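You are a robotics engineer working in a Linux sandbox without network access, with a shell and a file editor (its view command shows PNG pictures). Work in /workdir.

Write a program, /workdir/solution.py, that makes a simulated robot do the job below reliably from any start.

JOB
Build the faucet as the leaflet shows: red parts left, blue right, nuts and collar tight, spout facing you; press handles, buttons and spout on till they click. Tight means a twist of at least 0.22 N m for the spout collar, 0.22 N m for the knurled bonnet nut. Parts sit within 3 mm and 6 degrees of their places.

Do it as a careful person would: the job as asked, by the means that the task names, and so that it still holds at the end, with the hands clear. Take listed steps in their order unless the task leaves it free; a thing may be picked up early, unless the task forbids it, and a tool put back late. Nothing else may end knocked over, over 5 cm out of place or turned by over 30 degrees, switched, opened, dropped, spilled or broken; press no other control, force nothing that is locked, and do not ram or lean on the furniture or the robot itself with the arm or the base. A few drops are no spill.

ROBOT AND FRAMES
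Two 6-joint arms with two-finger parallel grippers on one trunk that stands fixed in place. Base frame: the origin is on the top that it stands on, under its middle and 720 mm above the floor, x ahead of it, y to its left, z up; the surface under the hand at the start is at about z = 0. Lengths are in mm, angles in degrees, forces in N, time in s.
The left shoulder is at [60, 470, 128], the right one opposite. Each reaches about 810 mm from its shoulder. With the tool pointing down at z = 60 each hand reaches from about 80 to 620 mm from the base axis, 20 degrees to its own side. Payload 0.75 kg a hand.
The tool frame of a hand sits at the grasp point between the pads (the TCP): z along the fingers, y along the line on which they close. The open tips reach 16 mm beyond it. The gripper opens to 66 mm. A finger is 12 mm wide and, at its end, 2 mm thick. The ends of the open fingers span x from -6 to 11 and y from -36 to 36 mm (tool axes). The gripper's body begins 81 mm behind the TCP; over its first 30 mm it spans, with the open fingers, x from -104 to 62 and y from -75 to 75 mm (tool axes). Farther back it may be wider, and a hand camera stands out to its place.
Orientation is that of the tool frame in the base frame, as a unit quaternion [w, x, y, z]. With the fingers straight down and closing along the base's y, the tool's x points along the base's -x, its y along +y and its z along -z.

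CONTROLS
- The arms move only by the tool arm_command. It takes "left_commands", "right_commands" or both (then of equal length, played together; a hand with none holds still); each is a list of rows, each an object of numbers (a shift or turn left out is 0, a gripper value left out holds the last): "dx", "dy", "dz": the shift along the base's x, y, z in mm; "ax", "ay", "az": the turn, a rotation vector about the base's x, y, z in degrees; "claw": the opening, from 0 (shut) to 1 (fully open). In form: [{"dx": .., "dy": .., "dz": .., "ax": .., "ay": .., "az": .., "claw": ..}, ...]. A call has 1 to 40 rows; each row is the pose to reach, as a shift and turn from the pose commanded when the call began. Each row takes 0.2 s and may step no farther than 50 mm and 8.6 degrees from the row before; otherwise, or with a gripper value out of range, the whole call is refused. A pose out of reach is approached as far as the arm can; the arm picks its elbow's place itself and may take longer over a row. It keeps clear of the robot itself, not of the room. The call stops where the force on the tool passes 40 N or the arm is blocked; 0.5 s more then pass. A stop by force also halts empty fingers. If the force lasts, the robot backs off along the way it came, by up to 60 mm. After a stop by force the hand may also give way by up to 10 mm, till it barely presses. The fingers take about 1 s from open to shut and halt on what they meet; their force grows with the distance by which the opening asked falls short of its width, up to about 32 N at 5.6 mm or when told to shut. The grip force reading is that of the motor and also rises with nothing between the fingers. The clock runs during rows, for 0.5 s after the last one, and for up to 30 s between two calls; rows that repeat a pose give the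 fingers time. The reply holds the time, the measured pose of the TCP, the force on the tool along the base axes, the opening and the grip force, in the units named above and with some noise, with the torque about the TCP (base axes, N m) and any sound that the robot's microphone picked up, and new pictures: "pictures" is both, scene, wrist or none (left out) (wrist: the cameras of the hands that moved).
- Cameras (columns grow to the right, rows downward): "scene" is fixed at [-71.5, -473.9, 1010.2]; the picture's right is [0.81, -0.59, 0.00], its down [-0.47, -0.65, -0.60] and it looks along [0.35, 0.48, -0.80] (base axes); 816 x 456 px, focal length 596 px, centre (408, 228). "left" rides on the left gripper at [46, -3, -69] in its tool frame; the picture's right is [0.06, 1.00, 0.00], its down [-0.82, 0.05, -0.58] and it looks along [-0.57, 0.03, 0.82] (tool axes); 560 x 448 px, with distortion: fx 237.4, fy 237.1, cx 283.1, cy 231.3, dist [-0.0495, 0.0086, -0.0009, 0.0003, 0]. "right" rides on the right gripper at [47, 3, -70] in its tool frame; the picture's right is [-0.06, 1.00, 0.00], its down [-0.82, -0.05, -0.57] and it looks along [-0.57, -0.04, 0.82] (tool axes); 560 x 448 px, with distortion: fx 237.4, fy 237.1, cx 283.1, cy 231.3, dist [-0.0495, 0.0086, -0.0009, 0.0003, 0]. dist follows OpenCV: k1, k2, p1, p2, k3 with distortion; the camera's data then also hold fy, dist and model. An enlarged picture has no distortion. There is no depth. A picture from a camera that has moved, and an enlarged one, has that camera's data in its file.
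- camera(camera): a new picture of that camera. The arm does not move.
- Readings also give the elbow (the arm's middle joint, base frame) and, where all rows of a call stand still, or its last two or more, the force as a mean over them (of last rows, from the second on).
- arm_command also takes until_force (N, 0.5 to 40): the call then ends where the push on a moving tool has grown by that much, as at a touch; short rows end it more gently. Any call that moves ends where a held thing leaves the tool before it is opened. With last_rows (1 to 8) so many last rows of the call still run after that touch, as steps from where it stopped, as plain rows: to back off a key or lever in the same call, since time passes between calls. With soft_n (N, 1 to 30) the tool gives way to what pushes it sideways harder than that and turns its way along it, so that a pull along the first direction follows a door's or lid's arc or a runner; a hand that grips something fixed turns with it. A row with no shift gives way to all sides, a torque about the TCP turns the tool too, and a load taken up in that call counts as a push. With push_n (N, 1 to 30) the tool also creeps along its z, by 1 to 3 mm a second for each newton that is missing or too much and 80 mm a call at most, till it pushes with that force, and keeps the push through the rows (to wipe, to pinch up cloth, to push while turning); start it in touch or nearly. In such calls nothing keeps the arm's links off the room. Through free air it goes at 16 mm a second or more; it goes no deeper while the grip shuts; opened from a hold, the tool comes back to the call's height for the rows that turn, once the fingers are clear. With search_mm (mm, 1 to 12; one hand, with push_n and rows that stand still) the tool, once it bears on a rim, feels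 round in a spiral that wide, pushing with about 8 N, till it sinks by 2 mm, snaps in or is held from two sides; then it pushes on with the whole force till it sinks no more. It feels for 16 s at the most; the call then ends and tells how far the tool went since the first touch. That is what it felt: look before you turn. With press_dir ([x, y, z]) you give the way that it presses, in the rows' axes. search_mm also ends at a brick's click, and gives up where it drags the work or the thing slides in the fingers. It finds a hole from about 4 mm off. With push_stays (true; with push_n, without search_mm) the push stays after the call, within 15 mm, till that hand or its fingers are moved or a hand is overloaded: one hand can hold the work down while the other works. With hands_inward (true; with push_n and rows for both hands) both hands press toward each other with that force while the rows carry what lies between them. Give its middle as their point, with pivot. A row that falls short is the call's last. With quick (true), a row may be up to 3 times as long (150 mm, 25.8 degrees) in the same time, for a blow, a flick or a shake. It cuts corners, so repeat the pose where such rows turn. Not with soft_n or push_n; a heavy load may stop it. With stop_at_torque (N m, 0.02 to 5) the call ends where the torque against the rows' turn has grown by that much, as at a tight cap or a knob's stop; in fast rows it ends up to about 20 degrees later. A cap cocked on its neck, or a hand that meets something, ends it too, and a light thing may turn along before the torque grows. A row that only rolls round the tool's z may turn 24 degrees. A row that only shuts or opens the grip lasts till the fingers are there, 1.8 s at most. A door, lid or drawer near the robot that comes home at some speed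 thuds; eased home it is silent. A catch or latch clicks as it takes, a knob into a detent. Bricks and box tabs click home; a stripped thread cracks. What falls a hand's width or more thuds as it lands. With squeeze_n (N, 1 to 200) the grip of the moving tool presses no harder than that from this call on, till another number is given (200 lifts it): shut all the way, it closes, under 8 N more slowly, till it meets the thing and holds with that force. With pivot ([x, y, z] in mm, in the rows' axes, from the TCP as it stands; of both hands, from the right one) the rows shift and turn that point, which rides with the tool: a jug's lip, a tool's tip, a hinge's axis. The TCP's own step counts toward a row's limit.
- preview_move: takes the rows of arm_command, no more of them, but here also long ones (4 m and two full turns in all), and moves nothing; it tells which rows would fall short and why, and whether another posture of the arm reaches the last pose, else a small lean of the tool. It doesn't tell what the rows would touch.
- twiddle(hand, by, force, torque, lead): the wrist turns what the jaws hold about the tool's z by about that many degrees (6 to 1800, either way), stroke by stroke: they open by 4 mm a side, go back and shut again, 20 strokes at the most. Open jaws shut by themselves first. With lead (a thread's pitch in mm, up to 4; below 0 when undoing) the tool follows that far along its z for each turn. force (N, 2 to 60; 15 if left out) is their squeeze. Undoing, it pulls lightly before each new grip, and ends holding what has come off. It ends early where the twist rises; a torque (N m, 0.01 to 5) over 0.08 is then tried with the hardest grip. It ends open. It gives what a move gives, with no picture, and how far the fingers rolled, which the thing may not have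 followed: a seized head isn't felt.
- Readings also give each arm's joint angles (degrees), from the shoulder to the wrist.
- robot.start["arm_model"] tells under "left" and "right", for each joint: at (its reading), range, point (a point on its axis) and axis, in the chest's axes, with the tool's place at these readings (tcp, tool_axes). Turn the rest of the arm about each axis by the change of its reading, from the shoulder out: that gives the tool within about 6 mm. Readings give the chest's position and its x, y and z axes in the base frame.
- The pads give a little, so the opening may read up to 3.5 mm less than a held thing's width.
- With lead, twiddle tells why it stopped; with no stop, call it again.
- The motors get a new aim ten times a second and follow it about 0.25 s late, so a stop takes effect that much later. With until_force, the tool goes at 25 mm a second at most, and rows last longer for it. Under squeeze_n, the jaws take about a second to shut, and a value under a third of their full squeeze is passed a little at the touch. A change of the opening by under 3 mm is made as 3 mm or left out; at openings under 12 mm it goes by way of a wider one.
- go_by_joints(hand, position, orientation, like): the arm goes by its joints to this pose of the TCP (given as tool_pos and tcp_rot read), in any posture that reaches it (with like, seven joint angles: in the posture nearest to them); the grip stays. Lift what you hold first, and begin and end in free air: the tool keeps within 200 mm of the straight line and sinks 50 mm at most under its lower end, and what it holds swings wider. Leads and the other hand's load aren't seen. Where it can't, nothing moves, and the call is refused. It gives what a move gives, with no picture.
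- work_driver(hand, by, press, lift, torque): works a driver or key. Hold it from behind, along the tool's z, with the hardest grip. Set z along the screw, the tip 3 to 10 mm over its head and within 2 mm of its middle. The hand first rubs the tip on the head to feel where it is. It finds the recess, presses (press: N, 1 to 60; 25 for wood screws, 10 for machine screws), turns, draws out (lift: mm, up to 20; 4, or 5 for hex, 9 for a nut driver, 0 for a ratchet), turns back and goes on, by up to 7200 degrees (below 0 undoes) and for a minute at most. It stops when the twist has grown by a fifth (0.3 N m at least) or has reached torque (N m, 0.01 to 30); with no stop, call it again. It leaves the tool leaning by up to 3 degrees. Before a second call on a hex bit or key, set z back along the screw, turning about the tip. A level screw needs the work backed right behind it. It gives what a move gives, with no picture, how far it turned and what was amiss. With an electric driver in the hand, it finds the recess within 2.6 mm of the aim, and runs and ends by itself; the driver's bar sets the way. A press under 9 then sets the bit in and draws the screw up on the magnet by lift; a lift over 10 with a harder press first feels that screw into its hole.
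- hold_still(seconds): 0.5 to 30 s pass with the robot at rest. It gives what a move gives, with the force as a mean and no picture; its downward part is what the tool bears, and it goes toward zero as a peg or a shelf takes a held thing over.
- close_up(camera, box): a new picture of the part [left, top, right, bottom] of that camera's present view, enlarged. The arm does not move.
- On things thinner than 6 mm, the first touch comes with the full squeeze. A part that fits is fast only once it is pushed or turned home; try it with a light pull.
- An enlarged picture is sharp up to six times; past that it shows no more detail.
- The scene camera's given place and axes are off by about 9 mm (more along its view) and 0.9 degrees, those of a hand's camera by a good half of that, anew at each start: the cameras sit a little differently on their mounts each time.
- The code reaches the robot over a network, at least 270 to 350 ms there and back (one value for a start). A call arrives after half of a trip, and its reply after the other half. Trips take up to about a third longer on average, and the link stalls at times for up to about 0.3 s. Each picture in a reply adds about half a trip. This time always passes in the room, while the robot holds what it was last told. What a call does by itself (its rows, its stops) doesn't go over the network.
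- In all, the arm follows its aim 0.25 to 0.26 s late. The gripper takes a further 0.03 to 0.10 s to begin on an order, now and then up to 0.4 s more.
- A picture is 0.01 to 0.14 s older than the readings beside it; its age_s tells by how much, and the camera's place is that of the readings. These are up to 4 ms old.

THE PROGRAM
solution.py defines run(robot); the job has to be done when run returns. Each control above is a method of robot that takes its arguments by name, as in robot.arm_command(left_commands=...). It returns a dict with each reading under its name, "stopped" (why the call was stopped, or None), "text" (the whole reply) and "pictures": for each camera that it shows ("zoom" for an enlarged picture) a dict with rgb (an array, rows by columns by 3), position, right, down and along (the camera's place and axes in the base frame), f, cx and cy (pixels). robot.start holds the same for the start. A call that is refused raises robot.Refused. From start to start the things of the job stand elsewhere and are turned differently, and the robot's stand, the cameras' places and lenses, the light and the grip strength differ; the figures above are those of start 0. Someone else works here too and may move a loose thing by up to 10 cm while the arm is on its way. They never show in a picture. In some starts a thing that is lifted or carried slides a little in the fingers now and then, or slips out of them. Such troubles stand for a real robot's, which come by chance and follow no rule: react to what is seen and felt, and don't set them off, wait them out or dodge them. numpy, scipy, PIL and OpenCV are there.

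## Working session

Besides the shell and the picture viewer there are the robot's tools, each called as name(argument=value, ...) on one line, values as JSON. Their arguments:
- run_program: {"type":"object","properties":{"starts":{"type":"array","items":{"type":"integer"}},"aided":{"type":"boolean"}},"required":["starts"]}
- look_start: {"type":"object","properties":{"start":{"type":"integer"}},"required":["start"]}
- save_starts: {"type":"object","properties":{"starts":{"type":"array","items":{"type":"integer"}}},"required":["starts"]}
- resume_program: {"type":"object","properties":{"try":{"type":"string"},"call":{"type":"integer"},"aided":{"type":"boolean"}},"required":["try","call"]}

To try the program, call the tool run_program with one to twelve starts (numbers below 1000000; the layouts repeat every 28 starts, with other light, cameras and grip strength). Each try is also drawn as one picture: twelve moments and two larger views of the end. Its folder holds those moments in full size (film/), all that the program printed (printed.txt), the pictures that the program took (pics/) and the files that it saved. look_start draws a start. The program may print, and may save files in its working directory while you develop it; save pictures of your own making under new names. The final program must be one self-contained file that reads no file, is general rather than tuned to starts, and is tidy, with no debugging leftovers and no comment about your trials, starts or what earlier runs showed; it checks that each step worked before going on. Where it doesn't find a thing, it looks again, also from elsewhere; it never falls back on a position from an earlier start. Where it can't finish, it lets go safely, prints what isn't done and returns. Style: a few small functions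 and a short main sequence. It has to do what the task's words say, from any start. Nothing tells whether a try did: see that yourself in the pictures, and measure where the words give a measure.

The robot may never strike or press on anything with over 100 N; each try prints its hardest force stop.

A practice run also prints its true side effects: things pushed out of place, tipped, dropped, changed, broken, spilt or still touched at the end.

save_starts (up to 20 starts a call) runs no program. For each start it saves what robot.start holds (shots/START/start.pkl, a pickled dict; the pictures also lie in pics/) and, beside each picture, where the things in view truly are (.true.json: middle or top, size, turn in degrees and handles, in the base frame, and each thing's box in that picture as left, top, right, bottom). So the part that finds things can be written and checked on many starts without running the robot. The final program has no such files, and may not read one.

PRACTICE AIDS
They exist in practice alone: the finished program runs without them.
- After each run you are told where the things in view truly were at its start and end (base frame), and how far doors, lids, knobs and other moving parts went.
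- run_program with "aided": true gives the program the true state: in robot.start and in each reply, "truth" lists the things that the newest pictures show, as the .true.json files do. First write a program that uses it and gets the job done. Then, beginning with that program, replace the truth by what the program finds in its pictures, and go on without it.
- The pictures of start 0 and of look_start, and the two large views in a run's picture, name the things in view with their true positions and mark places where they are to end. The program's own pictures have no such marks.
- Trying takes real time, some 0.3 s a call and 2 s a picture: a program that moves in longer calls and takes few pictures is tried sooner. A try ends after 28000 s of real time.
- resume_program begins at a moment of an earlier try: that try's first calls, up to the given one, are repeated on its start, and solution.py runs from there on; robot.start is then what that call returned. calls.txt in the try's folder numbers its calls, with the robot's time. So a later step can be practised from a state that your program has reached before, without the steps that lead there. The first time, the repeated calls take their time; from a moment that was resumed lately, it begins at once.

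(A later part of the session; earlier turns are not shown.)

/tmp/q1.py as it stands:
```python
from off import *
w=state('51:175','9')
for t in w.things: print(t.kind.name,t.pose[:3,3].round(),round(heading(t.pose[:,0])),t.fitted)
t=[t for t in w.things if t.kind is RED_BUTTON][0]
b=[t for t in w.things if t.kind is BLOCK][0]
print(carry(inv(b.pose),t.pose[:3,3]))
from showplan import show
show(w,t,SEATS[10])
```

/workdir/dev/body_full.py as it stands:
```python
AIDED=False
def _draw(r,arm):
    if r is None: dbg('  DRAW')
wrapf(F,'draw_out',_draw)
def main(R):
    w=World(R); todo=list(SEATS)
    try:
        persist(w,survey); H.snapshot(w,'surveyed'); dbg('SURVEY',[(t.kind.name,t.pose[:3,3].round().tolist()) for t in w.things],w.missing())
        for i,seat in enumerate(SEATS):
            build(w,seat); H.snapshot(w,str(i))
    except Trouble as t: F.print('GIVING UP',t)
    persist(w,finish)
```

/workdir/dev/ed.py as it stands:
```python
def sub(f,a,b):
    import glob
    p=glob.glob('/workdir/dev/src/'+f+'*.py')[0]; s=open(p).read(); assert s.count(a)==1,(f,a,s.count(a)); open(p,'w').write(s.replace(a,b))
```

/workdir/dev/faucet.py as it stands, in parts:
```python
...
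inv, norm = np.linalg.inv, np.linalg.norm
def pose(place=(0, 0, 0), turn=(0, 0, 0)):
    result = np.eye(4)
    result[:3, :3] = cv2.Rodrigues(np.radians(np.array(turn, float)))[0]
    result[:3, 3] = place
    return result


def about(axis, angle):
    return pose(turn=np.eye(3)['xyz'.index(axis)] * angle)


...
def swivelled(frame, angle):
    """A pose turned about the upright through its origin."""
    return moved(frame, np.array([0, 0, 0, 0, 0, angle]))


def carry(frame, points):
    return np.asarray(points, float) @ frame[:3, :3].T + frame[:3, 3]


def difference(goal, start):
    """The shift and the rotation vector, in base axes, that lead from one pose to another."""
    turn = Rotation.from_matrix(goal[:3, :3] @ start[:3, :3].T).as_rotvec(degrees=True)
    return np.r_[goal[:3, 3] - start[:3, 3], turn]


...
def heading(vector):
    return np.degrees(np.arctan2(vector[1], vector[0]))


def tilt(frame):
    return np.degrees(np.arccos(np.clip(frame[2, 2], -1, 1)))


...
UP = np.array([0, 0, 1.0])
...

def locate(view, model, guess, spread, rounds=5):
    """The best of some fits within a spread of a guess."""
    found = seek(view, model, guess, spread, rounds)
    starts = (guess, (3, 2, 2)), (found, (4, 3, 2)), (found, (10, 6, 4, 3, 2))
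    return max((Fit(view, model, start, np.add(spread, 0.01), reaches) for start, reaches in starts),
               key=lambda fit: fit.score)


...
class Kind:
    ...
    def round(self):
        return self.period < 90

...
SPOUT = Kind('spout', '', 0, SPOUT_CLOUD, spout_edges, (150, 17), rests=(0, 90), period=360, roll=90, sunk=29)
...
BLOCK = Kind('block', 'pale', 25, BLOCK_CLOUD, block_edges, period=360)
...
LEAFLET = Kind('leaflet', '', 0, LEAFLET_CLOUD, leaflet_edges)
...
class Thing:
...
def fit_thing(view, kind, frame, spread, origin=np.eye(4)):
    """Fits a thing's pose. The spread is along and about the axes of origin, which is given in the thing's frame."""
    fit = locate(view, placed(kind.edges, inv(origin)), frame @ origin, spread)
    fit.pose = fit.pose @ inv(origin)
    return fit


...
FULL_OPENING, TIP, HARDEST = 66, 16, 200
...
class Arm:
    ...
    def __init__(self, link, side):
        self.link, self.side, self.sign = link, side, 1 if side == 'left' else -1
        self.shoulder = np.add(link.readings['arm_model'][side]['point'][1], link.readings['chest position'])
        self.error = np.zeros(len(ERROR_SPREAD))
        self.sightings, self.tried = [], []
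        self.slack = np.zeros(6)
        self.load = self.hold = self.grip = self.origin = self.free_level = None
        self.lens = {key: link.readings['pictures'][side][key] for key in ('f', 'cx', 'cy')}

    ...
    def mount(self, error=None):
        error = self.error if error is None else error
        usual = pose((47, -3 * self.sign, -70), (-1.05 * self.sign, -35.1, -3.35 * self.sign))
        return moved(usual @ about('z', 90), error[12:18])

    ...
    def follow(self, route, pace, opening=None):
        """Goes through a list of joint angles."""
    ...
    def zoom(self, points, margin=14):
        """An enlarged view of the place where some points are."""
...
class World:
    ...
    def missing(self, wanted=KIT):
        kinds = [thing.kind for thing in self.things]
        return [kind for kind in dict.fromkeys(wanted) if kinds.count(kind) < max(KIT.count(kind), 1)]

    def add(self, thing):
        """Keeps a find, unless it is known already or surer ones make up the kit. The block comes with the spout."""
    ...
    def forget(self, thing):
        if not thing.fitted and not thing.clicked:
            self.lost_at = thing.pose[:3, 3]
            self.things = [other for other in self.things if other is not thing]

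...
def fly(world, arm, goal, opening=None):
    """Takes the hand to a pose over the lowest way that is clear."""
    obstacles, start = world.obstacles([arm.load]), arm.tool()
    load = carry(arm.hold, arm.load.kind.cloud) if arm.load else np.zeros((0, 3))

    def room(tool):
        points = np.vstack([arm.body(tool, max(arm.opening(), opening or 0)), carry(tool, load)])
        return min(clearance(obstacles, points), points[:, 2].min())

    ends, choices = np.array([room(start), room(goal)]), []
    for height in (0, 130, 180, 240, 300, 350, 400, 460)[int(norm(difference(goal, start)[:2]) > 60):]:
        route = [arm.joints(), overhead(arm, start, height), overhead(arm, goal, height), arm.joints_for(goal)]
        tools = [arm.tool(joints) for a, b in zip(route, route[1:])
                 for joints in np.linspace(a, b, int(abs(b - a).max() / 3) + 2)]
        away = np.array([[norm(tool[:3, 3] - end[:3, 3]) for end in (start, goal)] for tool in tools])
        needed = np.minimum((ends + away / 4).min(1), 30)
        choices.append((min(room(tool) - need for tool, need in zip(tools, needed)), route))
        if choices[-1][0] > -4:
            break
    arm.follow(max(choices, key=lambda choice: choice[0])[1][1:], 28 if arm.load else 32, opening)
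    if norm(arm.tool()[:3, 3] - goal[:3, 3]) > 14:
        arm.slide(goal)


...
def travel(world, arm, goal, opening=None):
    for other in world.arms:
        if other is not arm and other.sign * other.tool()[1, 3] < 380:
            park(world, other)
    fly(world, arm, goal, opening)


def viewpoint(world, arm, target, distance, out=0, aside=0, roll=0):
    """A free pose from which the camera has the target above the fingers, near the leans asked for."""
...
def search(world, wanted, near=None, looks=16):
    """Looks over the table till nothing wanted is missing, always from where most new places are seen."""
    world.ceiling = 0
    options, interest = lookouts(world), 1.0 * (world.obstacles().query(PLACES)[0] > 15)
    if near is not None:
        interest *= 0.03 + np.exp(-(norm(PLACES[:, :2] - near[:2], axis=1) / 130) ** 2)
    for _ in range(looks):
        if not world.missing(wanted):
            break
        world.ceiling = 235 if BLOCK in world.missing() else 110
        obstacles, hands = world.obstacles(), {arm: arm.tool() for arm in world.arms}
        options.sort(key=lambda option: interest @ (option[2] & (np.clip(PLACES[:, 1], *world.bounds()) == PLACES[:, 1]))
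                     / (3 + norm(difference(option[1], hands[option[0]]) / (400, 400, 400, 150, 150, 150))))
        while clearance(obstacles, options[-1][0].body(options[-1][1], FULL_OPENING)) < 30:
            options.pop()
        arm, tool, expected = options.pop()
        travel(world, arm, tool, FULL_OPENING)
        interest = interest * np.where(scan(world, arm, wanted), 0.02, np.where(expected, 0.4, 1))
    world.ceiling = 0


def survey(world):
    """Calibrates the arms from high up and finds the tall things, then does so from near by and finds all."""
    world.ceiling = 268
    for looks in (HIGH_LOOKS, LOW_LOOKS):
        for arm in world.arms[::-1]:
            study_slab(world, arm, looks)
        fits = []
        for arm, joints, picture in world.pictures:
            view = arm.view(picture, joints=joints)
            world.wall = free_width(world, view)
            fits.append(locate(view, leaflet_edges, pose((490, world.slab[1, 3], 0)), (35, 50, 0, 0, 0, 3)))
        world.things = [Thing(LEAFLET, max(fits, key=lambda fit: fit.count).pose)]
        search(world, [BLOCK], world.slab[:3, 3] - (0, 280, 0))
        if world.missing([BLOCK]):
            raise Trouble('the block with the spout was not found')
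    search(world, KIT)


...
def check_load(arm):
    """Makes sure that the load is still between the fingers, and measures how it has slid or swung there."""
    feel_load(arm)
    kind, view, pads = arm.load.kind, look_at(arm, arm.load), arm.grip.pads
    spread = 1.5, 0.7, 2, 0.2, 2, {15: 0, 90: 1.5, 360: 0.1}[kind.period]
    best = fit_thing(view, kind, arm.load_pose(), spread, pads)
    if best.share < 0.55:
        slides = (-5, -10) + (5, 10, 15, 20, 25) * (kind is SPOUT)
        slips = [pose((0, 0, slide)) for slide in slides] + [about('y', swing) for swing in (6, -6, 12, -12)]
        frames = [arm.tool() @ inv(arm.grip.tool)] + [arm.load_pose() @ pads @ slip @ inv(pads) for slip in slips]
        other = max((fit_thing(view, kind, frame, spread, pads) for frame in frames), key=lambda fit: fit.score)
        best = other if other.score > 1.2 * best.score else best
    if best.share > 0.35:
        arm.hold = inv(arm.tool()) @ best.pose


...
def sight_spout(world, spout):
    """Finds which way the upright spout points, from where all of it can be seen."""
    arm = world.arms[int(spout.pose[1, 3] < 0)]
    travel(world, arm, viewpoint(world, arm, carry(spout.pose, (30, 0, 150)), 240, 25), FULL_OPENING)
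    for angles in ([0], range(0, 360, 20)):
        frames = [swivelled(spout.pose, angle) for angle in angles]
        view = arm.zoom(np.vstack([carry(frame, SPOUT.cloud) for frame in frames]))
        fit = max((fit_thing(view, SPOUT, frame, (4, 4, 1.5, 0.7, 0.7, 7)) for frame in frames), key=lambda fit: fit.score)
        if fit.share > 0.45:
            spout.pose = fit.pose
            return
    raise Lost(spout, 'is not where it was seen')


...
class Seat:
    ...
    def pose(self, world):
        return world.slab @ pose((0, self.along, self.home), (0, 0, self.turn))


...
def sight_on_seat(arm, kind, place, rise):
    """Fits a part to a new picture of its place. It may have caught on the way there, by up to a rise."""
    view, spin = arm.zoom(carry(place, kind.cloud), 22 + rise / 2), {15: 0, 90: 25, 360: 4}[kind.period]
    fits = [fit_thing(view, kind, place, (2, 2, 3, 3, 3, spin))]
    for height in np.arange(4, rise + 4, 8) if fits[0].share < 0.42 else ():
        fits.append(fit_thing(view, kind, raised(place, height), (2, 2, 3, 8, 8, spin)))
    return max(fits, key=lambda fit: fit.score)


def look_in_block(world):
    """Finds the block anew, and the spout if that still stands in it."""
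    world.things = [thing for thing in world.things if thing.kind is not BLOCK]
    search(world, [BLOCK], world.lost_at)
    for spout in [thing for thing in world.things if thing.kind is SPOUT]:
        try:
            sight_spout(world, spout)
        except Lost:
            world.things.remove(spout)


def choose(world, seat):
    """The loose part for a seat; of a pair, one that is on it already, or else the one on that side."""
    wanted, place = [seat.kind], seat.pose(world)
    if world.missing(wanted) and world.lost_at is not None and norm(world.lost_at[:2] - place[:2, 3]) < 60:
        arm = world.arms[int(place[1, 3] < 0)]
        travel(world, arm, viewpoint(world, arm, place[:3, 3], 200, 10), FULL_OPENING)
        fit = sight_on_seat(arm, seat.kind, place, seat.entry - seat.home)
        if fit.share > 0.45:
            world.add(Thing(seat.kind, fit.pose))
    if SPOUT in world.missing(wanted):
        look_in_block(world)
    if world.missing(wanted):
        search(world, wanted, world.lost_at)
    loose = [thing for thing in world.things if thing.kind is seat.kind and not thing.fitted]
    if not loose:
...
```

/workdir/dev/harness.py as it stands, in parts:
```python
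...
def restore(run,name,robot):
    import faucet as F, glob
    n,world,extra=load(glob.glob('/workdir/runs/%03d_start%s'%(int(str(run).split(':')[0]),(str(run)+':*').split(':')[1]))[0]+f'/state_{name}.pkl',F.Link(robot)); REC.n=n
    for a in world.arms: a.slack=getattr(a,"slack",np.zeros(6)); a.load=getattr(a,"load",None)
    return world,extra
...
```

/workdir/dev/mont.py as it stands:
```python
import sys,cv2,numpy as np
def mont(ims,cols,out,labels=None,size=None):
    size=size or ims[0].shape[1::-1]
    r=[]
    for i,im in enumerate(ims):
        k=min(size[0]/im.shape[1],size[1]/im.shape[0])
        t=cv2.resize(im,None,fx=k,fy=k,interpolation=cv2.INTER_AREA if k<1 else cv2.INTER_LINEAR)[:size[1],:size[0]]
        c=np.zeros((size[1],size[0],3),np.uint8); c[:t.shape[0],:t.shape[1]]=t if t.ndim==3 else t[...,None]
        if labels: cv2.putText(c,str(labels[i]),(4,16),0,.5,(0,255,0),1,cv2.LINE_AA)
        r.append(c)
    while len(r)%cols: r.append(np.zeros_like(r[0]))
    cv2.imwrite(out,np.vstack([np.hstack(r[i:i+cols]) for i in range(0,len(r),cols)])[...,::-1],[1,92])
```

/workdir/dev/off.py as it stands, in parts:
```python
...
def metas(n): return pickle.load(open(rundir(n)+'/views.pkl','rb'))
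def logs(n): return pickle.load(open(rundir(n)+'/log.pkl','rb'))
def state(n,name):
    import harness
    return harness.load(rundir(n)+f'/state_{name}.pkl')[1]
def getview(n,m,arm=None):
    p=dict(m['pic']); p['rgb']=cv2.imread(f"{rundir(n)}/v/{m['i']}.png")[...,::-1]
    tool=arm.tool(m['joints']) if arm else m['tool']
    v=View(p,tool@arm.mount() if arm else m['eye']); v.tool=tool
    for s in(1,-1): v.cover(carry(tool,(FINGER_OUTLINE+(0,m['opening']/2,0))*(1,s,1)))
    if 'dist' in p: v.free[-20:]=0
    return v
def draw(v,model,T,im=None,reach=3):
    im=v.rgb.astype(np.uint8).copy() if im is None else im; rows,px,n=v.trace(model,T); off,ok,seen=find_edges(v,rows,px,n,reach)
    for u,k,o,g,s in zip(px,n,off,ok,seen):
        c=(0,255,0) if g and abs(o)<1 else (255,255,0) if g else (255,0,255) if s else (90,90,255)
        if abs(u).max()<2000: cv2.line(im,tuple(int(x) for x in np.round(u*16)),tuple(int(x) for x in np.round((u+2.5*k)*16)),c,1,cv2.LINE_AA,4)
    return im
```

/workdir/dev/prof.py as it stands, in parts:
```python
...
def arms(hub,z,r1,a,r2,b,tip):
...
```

View /workdir/out/s.jpg

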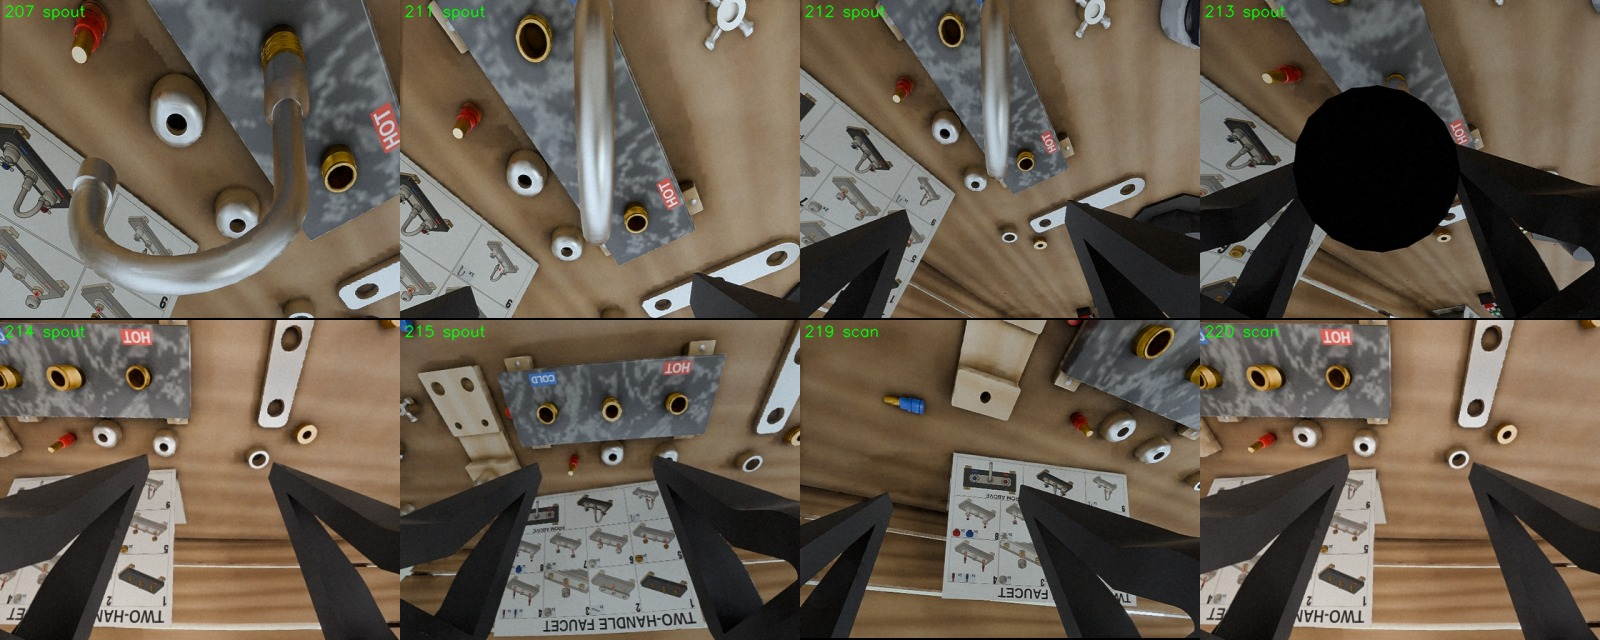

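```bash
cd /workdir; cat > /tmp/q4.py <<'E'
from off import *
M=metas('53:122'); Lg=logs('53:122')
for i in (207,211,212,218,219): m=M[i]; print(i,m['tag'],m['eye'][:3,3],m['eye'][:3,2],m.get('call'),m['joints'])
for n in range(638,650):
    l=Lg[n]; tr=[(t['centre'],t['yaw'],t['tilt']) for t in (l[3].get('truth') or []) if 'spout' in t['name'] and 'goose' in t['name']]
    print(n,l[0] if isinstance(l[0],str) else l[1],tr)
E
dev/py /tmp/q4.py 2>&1 | cut -c1-250; tail -12 runs/053_start122/calls.txt | cut -c1-200
```

```text
207 spout [ 249.9  -168.54  408.14] [ 0.49  0.72 -0.5 ] None [56.23  2.44 63.26  1.73 91.6  -2.67]
211 spout [ 224.19 -161.74  431.64] [ 0.4   0.67 -0.63] None [ 60.57   8.83  49.72   1.11 107.85  -2.33]
212 spout [ 224.19 -161.74  431.64] [ 0.4   0.67 -0.63] None [ 60.57   8.83  49.72   1.11 107.85  -2.33]
218 scan [ 320.62 -376.19  377.25] [ 0.74  0.22 -0.64] None [ 18.17 -10.82  84.77   1.01  92.95  -2.83]
219 scan [ 320.62 -376.19  377.25] [ 0.74  0.22 -0.64] None [ 18.17 -10.82  84.77   1.01  92.95  -2.83]
638 arm_command [([255.0, -90.0, 171.0], -30.0, 3)]
639 arm_command [([256.0, -90.0, 172.0], -30.0, 3)]
640 arm_command [([256.0, -90.0, 172.0], -30.0, 3)]
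641 arm_command [([256.0, -90.0, 172.0], -30.0, 3)]
642 arm_command [([256.0, -90.0, 172.0], -30.0, 3)]
643 arm_command [([256.0, -90.0, 172.0], -30.0, 3)]
644 close_up [([256.0, -90.0, 172.0], -30.0, 3)]
645 close_up [([256.0, -90.0, 172.0], -30.0, 3)]
646 arm_command [([257.0, -89.0, 171.0], -30.0, 2)]
647 close_up [([257.0, -89.0, 171.0], -30.0, 2)]
648 arm_command [([256.0, -90.0, 172.0], -30.0, 3)]
649 arm_command [([256.0, -90.0, 172.0], -30.0, 3)]
695 1881.4 s arm_command
696 1882.9 s arm_command
697 1884.3 s arm_command
698 1885.7 s arm_command
699 1887.3 s arm_command
700 1888.9 s arm_command
701 1890.6 s arm_command
702 1892.3 s arm_command
703 1893.4 s arm_command
704 1895.2 s arm_command
705 1896.3 s arm_command
706 1900.4 s arm_command
```

```bash
cd /workdir; for d in runs/051_*; do grep -a "spout \[4" $d/dbg.txt | awk '{for(i=1;i<=NF;i++) if($i=="share") printf "%s/%s ", $(i+1),$(i+2)}'; echo $d; done; cat > /tmp/q5.py <<'E'
from off import *
M=metas('53:122'); v=getview('53:122',M[211]); w=state('53:122','9')
ims=[]
for h in (50,60,70):
    f=fit_thing(v,SPOUT,w.slab@pose((0,0,14),(0,0,h)),(4,4,1.5,.7,.7,7)); print(h,f.share,f.count,f.pose[:3,3]-w.slab[:3,3],heading(f.pose[:,0]),tilt(f.pose))
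    ims.append(draw(v,SPOUT.edges,f.pose))
ims.append(draw(v,SPOUT.edges,w.slab@pose((0,0,14),(0,0,60))))
cv2.imwrite('out/a.jpg',np.vstack([np.hstack(ims[:2]),np.hstack(ims[2:])])[...,::-1])
E
dev/py /tmp/q5.py
```

```text
0.68/182 0.70/147 0.63/167 runs/051_start164
0.66/173 0.70/184 runs/051_start165
0.64/168 0.62/129 0.76/201 runs/051_start166
0.67/178 0.72/186 runs/051_start167
0.66/162 0.72/192 runs/051_start168
0.65/174 0.69/182 runs/051_start169
0.69/183 0.62/119 0.70/185 runs/051_start170
0.63/166 0.65/167 runs/051_start171
0.67/178 0.65/173 0.60/159 0.70/180 runs/051_start172
0.65/170 0.65/171 0.60/123 0.71/190 runs/051_start173
0.72/190 0.75/151 0.72/192 runs/051_start174
0.19/50 0.26/68 0.17/45 0.17/45 0.20/54 0.21/54 0.23/57 0.33/62 0.23/40 0.22/42 0.15/30 0.20/53 0.21/55 0.23/60 0.19/50 0.18/35 0.28/27 0.16/29 0.17/44 0.68/175 0.68/173 0.51/106 0.72/191 runs/051_start175
50 0.22905027932960895 41 [-2.98 -0.31 14.75] 69.03649451064105 1.2358985527096327
60 0.24719101123595505 44 [-2.8   0.09 16.28] 68.91602777513909 1.6185841752215755
70 0.2752808988764045 49 [-2.44  0.85 15.83] 68.82043880982064 2.2569026881387666
```

View /workdir/out/a.jpg

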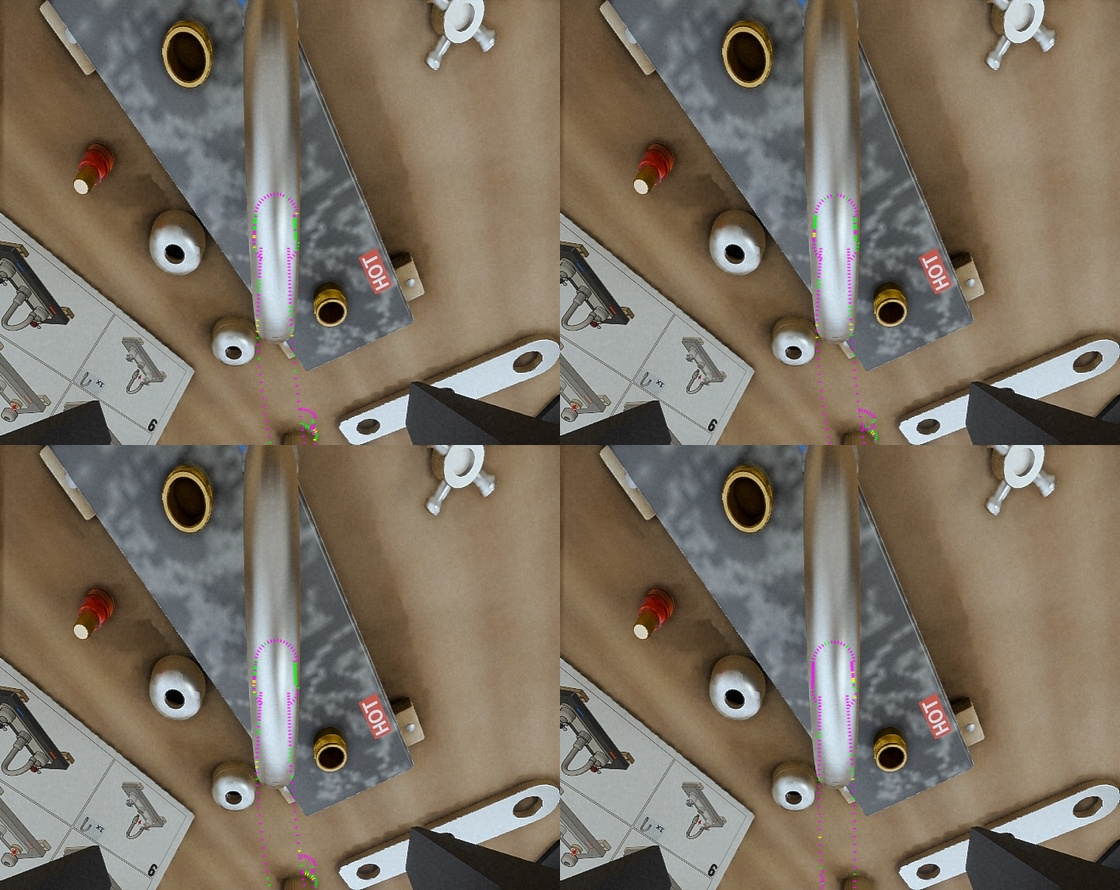

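```bash
cd /workdir; cat > /tmp/ed4.py <<'E'
import sys; sys.path.insert(0,'dev')
from ed import sub
sub('i','''    """Finds which way the upright spout points, from where all of it can be seen."""
    arm = world.arms[int(spout.pose[1, 3] < 0)]
    travel(world, arm, viewpoint(world, arm, carry(spout.pose, (30, 0, 150)), 240, 25), FULL_OPENING)
    for angles in ([0], range(0, 360, 20)):
        frames = [swivelled(spout.pose, angle) for angle in angles]
''','''    """Finds which way the upright spout points, from in front of it or else from one side."""
    arm = world.arms[int(spout.pose[1, 3] < 0)]
    for leans, angles in itertools.product(((25, 0), (10, -30 * arm.sign)), ([0], range(0, 360, 20))):
        if len(angles) == 1:
            travel(world, arm, viewpoint(world, arm, carry(spout.pose, (30, 0, 150)), 240, *leans), FULL_OPENING)
        frames = [swivelled(spout.pose, angle) for angle in angles]
''')
sub('j','''def look_in_block(world):
    """Finds the block anew, and the spout if that still stands in it."""
    world.things = [thing for thing in world.things if thing.kind is not BLOCK]
    search(world, [BLOCK], world.lost_at)
    for spout in [thing for thing in world.things if thing.kind is SPOUT]:
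        try:
            sight_spout(world, spout)
        except Lost:
            world.things.remove(spout)


def choose(world, seat):
    """The loose part for a seat; of a pair, one that is on it already, or else the one on that side."""
    wanted, place = [seat.kind], seat.pose(world)
    if world.missing(wanted) and world.lost_at is not None and norm(world.lost_at[:2] - place[:2, 3]) < 60:
        arm = world.arms[int(place[1, 3] < 0)]
        travel(world, arm, viewpoint(world, arm, place[:3, 3], 200, 10), FULL_OPENING)
        fit = sight_on_seat(arm, seat.kind, place, seat.entry - seat.home)
        if fit.share > 0.45:
            world.add(Thing(seat.kind, fit.pose))
    if SPOUT in world.missing(wanted):
        look_in_block(world)
    if world.missing(wanted):
        search(world, wanted, world.lost_at)
''','''def confirm_spout(world):
    """Forgets the spout unless it is seen to stand where it is supposed to."""
    for spout in [thing for thing in world.things if thing.kind is SPOUT]:
        try:
            sight_spout(world, spout)
        except Lost:
            world.things.remove(spout)


def look_on_seat(world, seat):
    """Looks whether a part that was lost over its seat has stayed on it."""
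    place = seat.pose(world)
    if seat.kind is SPOUT:
        world.add(Thing(SPOUT, pose(place[:3, 3] + 3 * UP, heading(world.lost_at[:, 0]) * UP)))
        return confirm_spout(world)
    arm = world.arms[int(place[1, 3] < 0)]
    travel(world, arm, viewpoint(world, arm, place[:3, 3], 200, 10), FULL_OPENING)
    fit = sight_on_seat(arm, seat.kind, place, seat.entry - seat.home)
    if fit.share > 0.45:
        world.add(Thing(seat.kind, fit.pose))


def look_in_block(world):
    """Finds the block anew, and the spout if that still stands in it."""
    world.things = [thing for thing in world.things if thing.kind is not BLOCK]
    search(world, [BLOCK], world.lost_at)
    confirm_spout(world)


def choose(world, seat):
    """The loose part for a seat; of a pair, one that is on it already, or else the one on that side."""
    wanted, place = [seat.kind], seat.pose(world)
    if world.missing(wanted) and world.lost_at is not None and norm(difference(world.lost_at, place)[:2]) < 60:
        look_on_seat(world, seat)
    if SPOUT in world.missing(wanted):
        look_in_block(world)
    if world.missing(wanted):
        search(world, wanted, world.lost_at)
''')
sub('e','''self.lost_at = thing.pose[:3, 3]''','''self.lost_at = thing.pose''')
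sub('g','''PLACES[:, :2] - near[:2], axis=1)''','''PLACES[:, :2] - near[:2, 3], axis=1)''')
sub('g','''search(world, [BLOCK], world.slab[:3, 3] - (0, 280, 0))''','''search(world, [BLOCK], world.slab @ pose((0, -280, 0)))''')
sub('e','''    """Takes the hand to a pose over the lowest way that is clear."""''','''    """Takes the hand to a pose over the lowest way that is clear, or high up if its last way was not."""''')
sub('e','''    for height in (0, 130, 180, 240, 300, 350, 400, 460)[int(norm(difference(goal, start)[:2]) > 60):]:
''','''    for height in (0, 130, 180, 240, 300, 350, 400, 460)[5 if arm.bumped else int(norm(difference(goal, start)[:2]) > 60):]:
''')
sub('e','''    arm.follow(max(choices, key=lambda choice: choice[0])[1][1:], 28 if arm.load else 32, opening)
''','''    arm.bumped = True
    arm.follow(max(choices, key=lambda choice: choice[0])[1][1:], 28 if arm.load else 32, opening)
    arm.bumped = False
''')
sub('d','''        self.sightings, self.tried = [], []
''','''        self.sightings, self.tried, self.bumped = [], [], False
''')
E
python3 /tmp/ed4.py; sed -i 's/a.load=getattr(a,"load",None)/a.load=getattr(a,"load",None); a.bumped=False/' dev/harness.py; grep -n "lost_at" dev/src/*.py dev/*.py | grep -v faucet.py
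cat > /tmp/q6.py <<'E'
from off import *
w=state('53:122','9')
for sy in (110,60,-40,-140,-240):
  w.slab=pose((285,sy,50))
  for at in (w.slab@pose((0,0,14)), pose((405,sy-275,10))):
    for h in (180,-120,-90,30):
        sp=Thing(SPOUT,at@about('z',h)); w.things=[t for t in w.things if t.kind is LEAFLET]+[sp]; w.things[0].pose=pose((530,sy,0)); arm=w.arms[int(sp.pose[1,3]<0)]; o=''
        for leans in ((25,0),(10,-30*arm.sign),(10,30*arm.sign)):
            T=viewpoint(w,arm,carry(sp.pose,(30,0,150)),240,*leans); e=(T@arm.mount())[:3,3]; l=carry(inv(sp.pose),e)-(55,0,150)
            o+=' | %s side %.0f'%(e.round(),np.degrees(np.arcsin(abs(l[1])/norm(l))))
        print(sy,at[:2,3],h,o)
E
dev/py /tmp/q6.py
```

```text
dev/src/e_world.py:22:        self.lost_at = None
dev/src/e_world.py:43:            self.lost_at = thing.pose
dev/src/j_build.py:57:        world.add(Thing(SPOUT, pose(place[:3, 3] + 3 * UP, heading(world.lost_at[:, 0]) * UP)))
dev/src/j_build.py:69:    search(world, [BLOCK], world.lost_at)
dev/src/j_build.py:76:    if world.missing(wanted) and world.lost_at is not None and norm(difference(world.lost_at, place)[:2]) < 60:
dev/src/j_build.py:81:        search(world, wanted, world.lost_at)
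110 [285. 110.] 180  | [207. 198. 432.] side 22 | [323. 233. 409.] side 30 | [115. 120. 409.] side 3
110 [285. 110.] -120  | [222. 172. 432.] side 20 | [322. 236. 392.] side 7 | [114. 123. 392.] side 41
110 [285. 110.] -90  | [235. 167. 432.] side 12 | [333. 233. 392.] side 11 | [128. 115. 392.] side 40
110 [285. 110.] 30  | [252. 206. 432.] side 24 | [362. 256. 409.] side 22 | [171. 117. 409.] side 14
110 [ 405. -165.] 180  | [ 303. -235.  378.] side 17 | [ 403. -303.  355.] side 34 | [ 238. -133.  355.] side 8
110 [ 405. -165.] -120  | [ 313. -256.  378.] side 8 | [ 408. -330.  355.] side 22 | [ 256. -150.  355.] side 35
110 [ 405. -165.] -90  | [ 326. -258.  378.] side 20 | [ 419. -335.  355.] side 4 | [ 272. -150.  355.] side 33
110 [ 405. -165.] 30  | [ 355. -216.  378.] side 4 | [ 451. -289.  355.] side 32 | [ 296. -110.  355.] side 24
60 [285.  60.] 180  | [212. 151. 432.] side 23 | [315. 209. 392.] side 37 | [102. 107. 392.] side 12
60 [285.  60.] -120  | [210. 111. 433.] side 22 | [329. 183. 392.] side 5 | [116.  80. 392.] side 41
60 [285.  60.] -90  | [223. 152. 411.] side 14 | [341. 180. 392.] side 13 | [130.  73. 392.] side 39
60 [285.  60.] 30  | [257. 160. 432.] side 25 | [353. 230. 392.] side 30 | [153. 103. 392.] side 24
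60 [ 405. -215.] 180  | [ 297. -278.  378.] side 16 | [ 418. -333.  365.] side 29 | [ 269. -149.  365.] side 17
60 [ 405. -215.] -120  | [ 307. -298.  378.] side 11 | [ 424. -361.  365.] side 23 | [ 289. -167.  365.] side 31
60 [ 405. -215.] -90  | [ 321. -300.  378.] side 21 | [ 435. -366.  365.] side 8 | [ 306. -168.  365.] side 23
60 [ 405. -215.] 30  | [ 350. -259.  378.] side 2 | [ 439. -340.  355.] side 30 | [ 300. -149.  355.] side 26
-40 [285. -40.] 180  | [ 213. -132.  432.] side 23 | [ 318. -188.  392.] side 37 | [103. -90. 392.] side 13
-40 [285. -40.] -120  | [ 224. -155.  432.] side 1 | [ 325. -217.  392.] side 32 | [ 115. -108.  392.] side 30
-40 [285. -40.] -90  | [ 236. -158.  432.] side 12 | [ 335. -222.  392.] side 13 | [ 129. -106.  392.] side 41
-40 [285. -40.] 30  | [ 244. -144.  411.] side 16 | [ 346. -167.  404.] side 35 | [144. -45. 385.] side 15
-40 [ 405. -315.] 180  | [ 285. -359.  378.] side 11 | [ 391. -439.  365.] side 31 | [ 286. -227.  365.] side 22
-40 [ 405. -315.] -120  | [ 296. -378.  378.] side 16 | [ 395. -466.  365.] side 17 | [ 309. -246.  365.] side 29
-40 [ 405. -315.] -90  | [ 310. -379.  378.] side 23 | [ 407. -470.  365.] side 0 | [ 326. -248.  365.] side 18
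-40 [ 405. -315.] 30  | [ 340. -342.  378.] side 2 | [ 443. -424.  365.] side 28 | [ 345. -210.  365.] side 30
-140 [ 285. -140.] 180  | [ 204. -227.  432.] side 22 | [ 318. -265.  409.] side 30 | [ 115. -145.  409.] side 1
-140 [ 285. -140.] -120  | [ 213. -249.  432.] side 2 | [ 324. -295.  409.] side 29 | [ 130. -161.  409.] side 32
-140 [ 285. -140.] -90  | [ 225. -250.  432.] side 15 | [ 334. -302.  409.] side 12 | [ 145. -160.  409.] side 35
-140 [ 285. -140.] 30  | [ 252. -206.  432.] side 9 | [ 362. -256.  409.] side 35 | [ 171. -117.  409.] side 18
-140 [ 405. -415.] 180  | [ 276. -432.  378.] side 4 | [ 355. -538.  365.] side 31 | [ 314. -306.  365.] side 28
-140 [ 405. -415.] -120  | [ 290. -450.  378.] side 21 | [ 360. -562.  365.] side 9 | [ 339. -327.  365.] side 24
-140 [ 405. -415.] -90  | [ 305. -452.  378.] side 25 | [ 373. -566.  365.] side 8 | [ 356. -330.  365.] side 11
-140 [ 405. -415.] 30  | [ 332. -419.  378.] side 8 | [ 413. -524.  365.] side 23 | [ 369. -291.  365.] side 31
-240 [ 285. -240.] 180  | [ 190. -317.  432.] side 19 | [ 296. -374.  409.] side 33 | [ 116. -221.  409.] side 5
-240 [ 285. -240.] -120  | [ 198. -336.  432.] side 7 | [ 298. -404.  409.] side 24 | [ 133. -234.  409.] side 35
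-240 [ 285. -240.] -90  | [ 210. -337.  432.] side 19 | [ 307. -409.  409.] side 6 | [ 150. -232.  409.] side 33
-240 [ 285. -240.] 30  | [ 239. -295.  432.] side 6 | [ 339. -362.  409.] side 33 | [ 174. -193.  409.] side 22
-240 [ 405. -515.] 180  | [ 275. -501.  378.] side 4 | [ 283. -621.  355.] side 27 | [ 351. -392.  365.] side 31
-240 [ 405. -515.] -120  | [ 292. -520.  378.] side 24 | [ 337. -592.  388.] side 5 | [ 375. -417.  365.] side 17
-240 [ 405. -515.] -90  | [ 307. -524.  378.] side 24 | [ 352. -596.  388.] side 13 | [ 390. -421.  365.] side 3
-240 [ 405. -515.] 30  | [ 331. -492.  378.] side 13 | [ 381. -615.  365.] side 17 | [ 400. -379.  365.] side 30
```

```bash
cd /workdir; cat > /tmp/ed5.py <<'E'
import sys; sys.path.insert(0,'dev')
from ed import sub
sub('i','''    for leans, angles in itertools.product(((25, 0), (10, -30 * arm.sign)), ([0], range(0, 360, 20))):
        if len(angles) == 1:
            travel(world, arm, viewpoint(world, arm, carry(spout.pose, (30, 0, 150)), 240, *leans), FULL_OPENING)
        frames = [swivelled(spout.pose, angle) for angle in angles]
        view = arm.zoom(np.vstack([carry(frame, SPOUT.cloud) for frame in frames]))
        fit = max((fit_thing(view, SPOUT, frame, (4, 4, 1.5, 0.7, 0.7, 7)) for frame in frames), key=lambda fit: fit.score)
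        if fit.share > 0.45:
            spout.pose = fit.pose
            return
''','''    for leans in (25, 0), (10, -30 * arm.sign):
        travel(world, arm, viewpoint(world, arm, carry(spout.pose, (30, 0, 150)), 240, *leans), FULL_OPENING)
        for angles in [0], range(0, 360, 20):
            frames = [swivelled(spout.pose, angle) for angle in angles]
            view = arm.zoom(np.vstack([carry(frame, SPOUT.cloud) for frame in frames]))
            fit = best_fit(fit_thing(view, SPOUT, frame, (4, 4, 1.5, 0.7, 0.7, 7)) for frame in frames)
            if fit.share > 0.45:
                spout.pose = fit.pose
                return
''')
sub('i','''max((fit_thing(view, kind, frame, spread, pads) for frame in frames), key=lambda fit: fit.score)''','''best_fit(fit_thing(view, kind, frame, spread, pads) for frame in frames)''')
sub('j','''    return max(fits, key=lambda fit: fit.score)''','''    return best_fit(fits)''')
sub('b','''def locate(view''','''def best_fit(fits):
    return max(fits, key=lambda fit: fit.score)


def locate(view''')
sub('b','''    return max((Fit(view, model, start, np.add(spread, 0.01), reaches) for start, reaches in starts),
               key=lambda fit: fit.score)''','''    return best_fit(Fit(view, model, start, np.add(spread, 0.01), reaches) for start, reaches in starts)''')
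E
python3 /tmp/ed5.py; cp dev/body_full.py /tmp/body.py; dev/mk; dev/py /tmp/q1.py | tail -2; df -h /workdir | tail -1
```

```text
   red button right cost 25.9 (11.4 hid 0.0, 0.5) lean 12 open 32 h 19 slant 0.01 [120. -60.   0.] tilt 0 5s
   red button left cost 1.1 (0.8 hid 0.0, 0.3) lean 0 open 44 h 19 slant 0.00 [291. 156. 123.] tilt 0 0s
/dev/vda        252G   23G   59G  28% /
```

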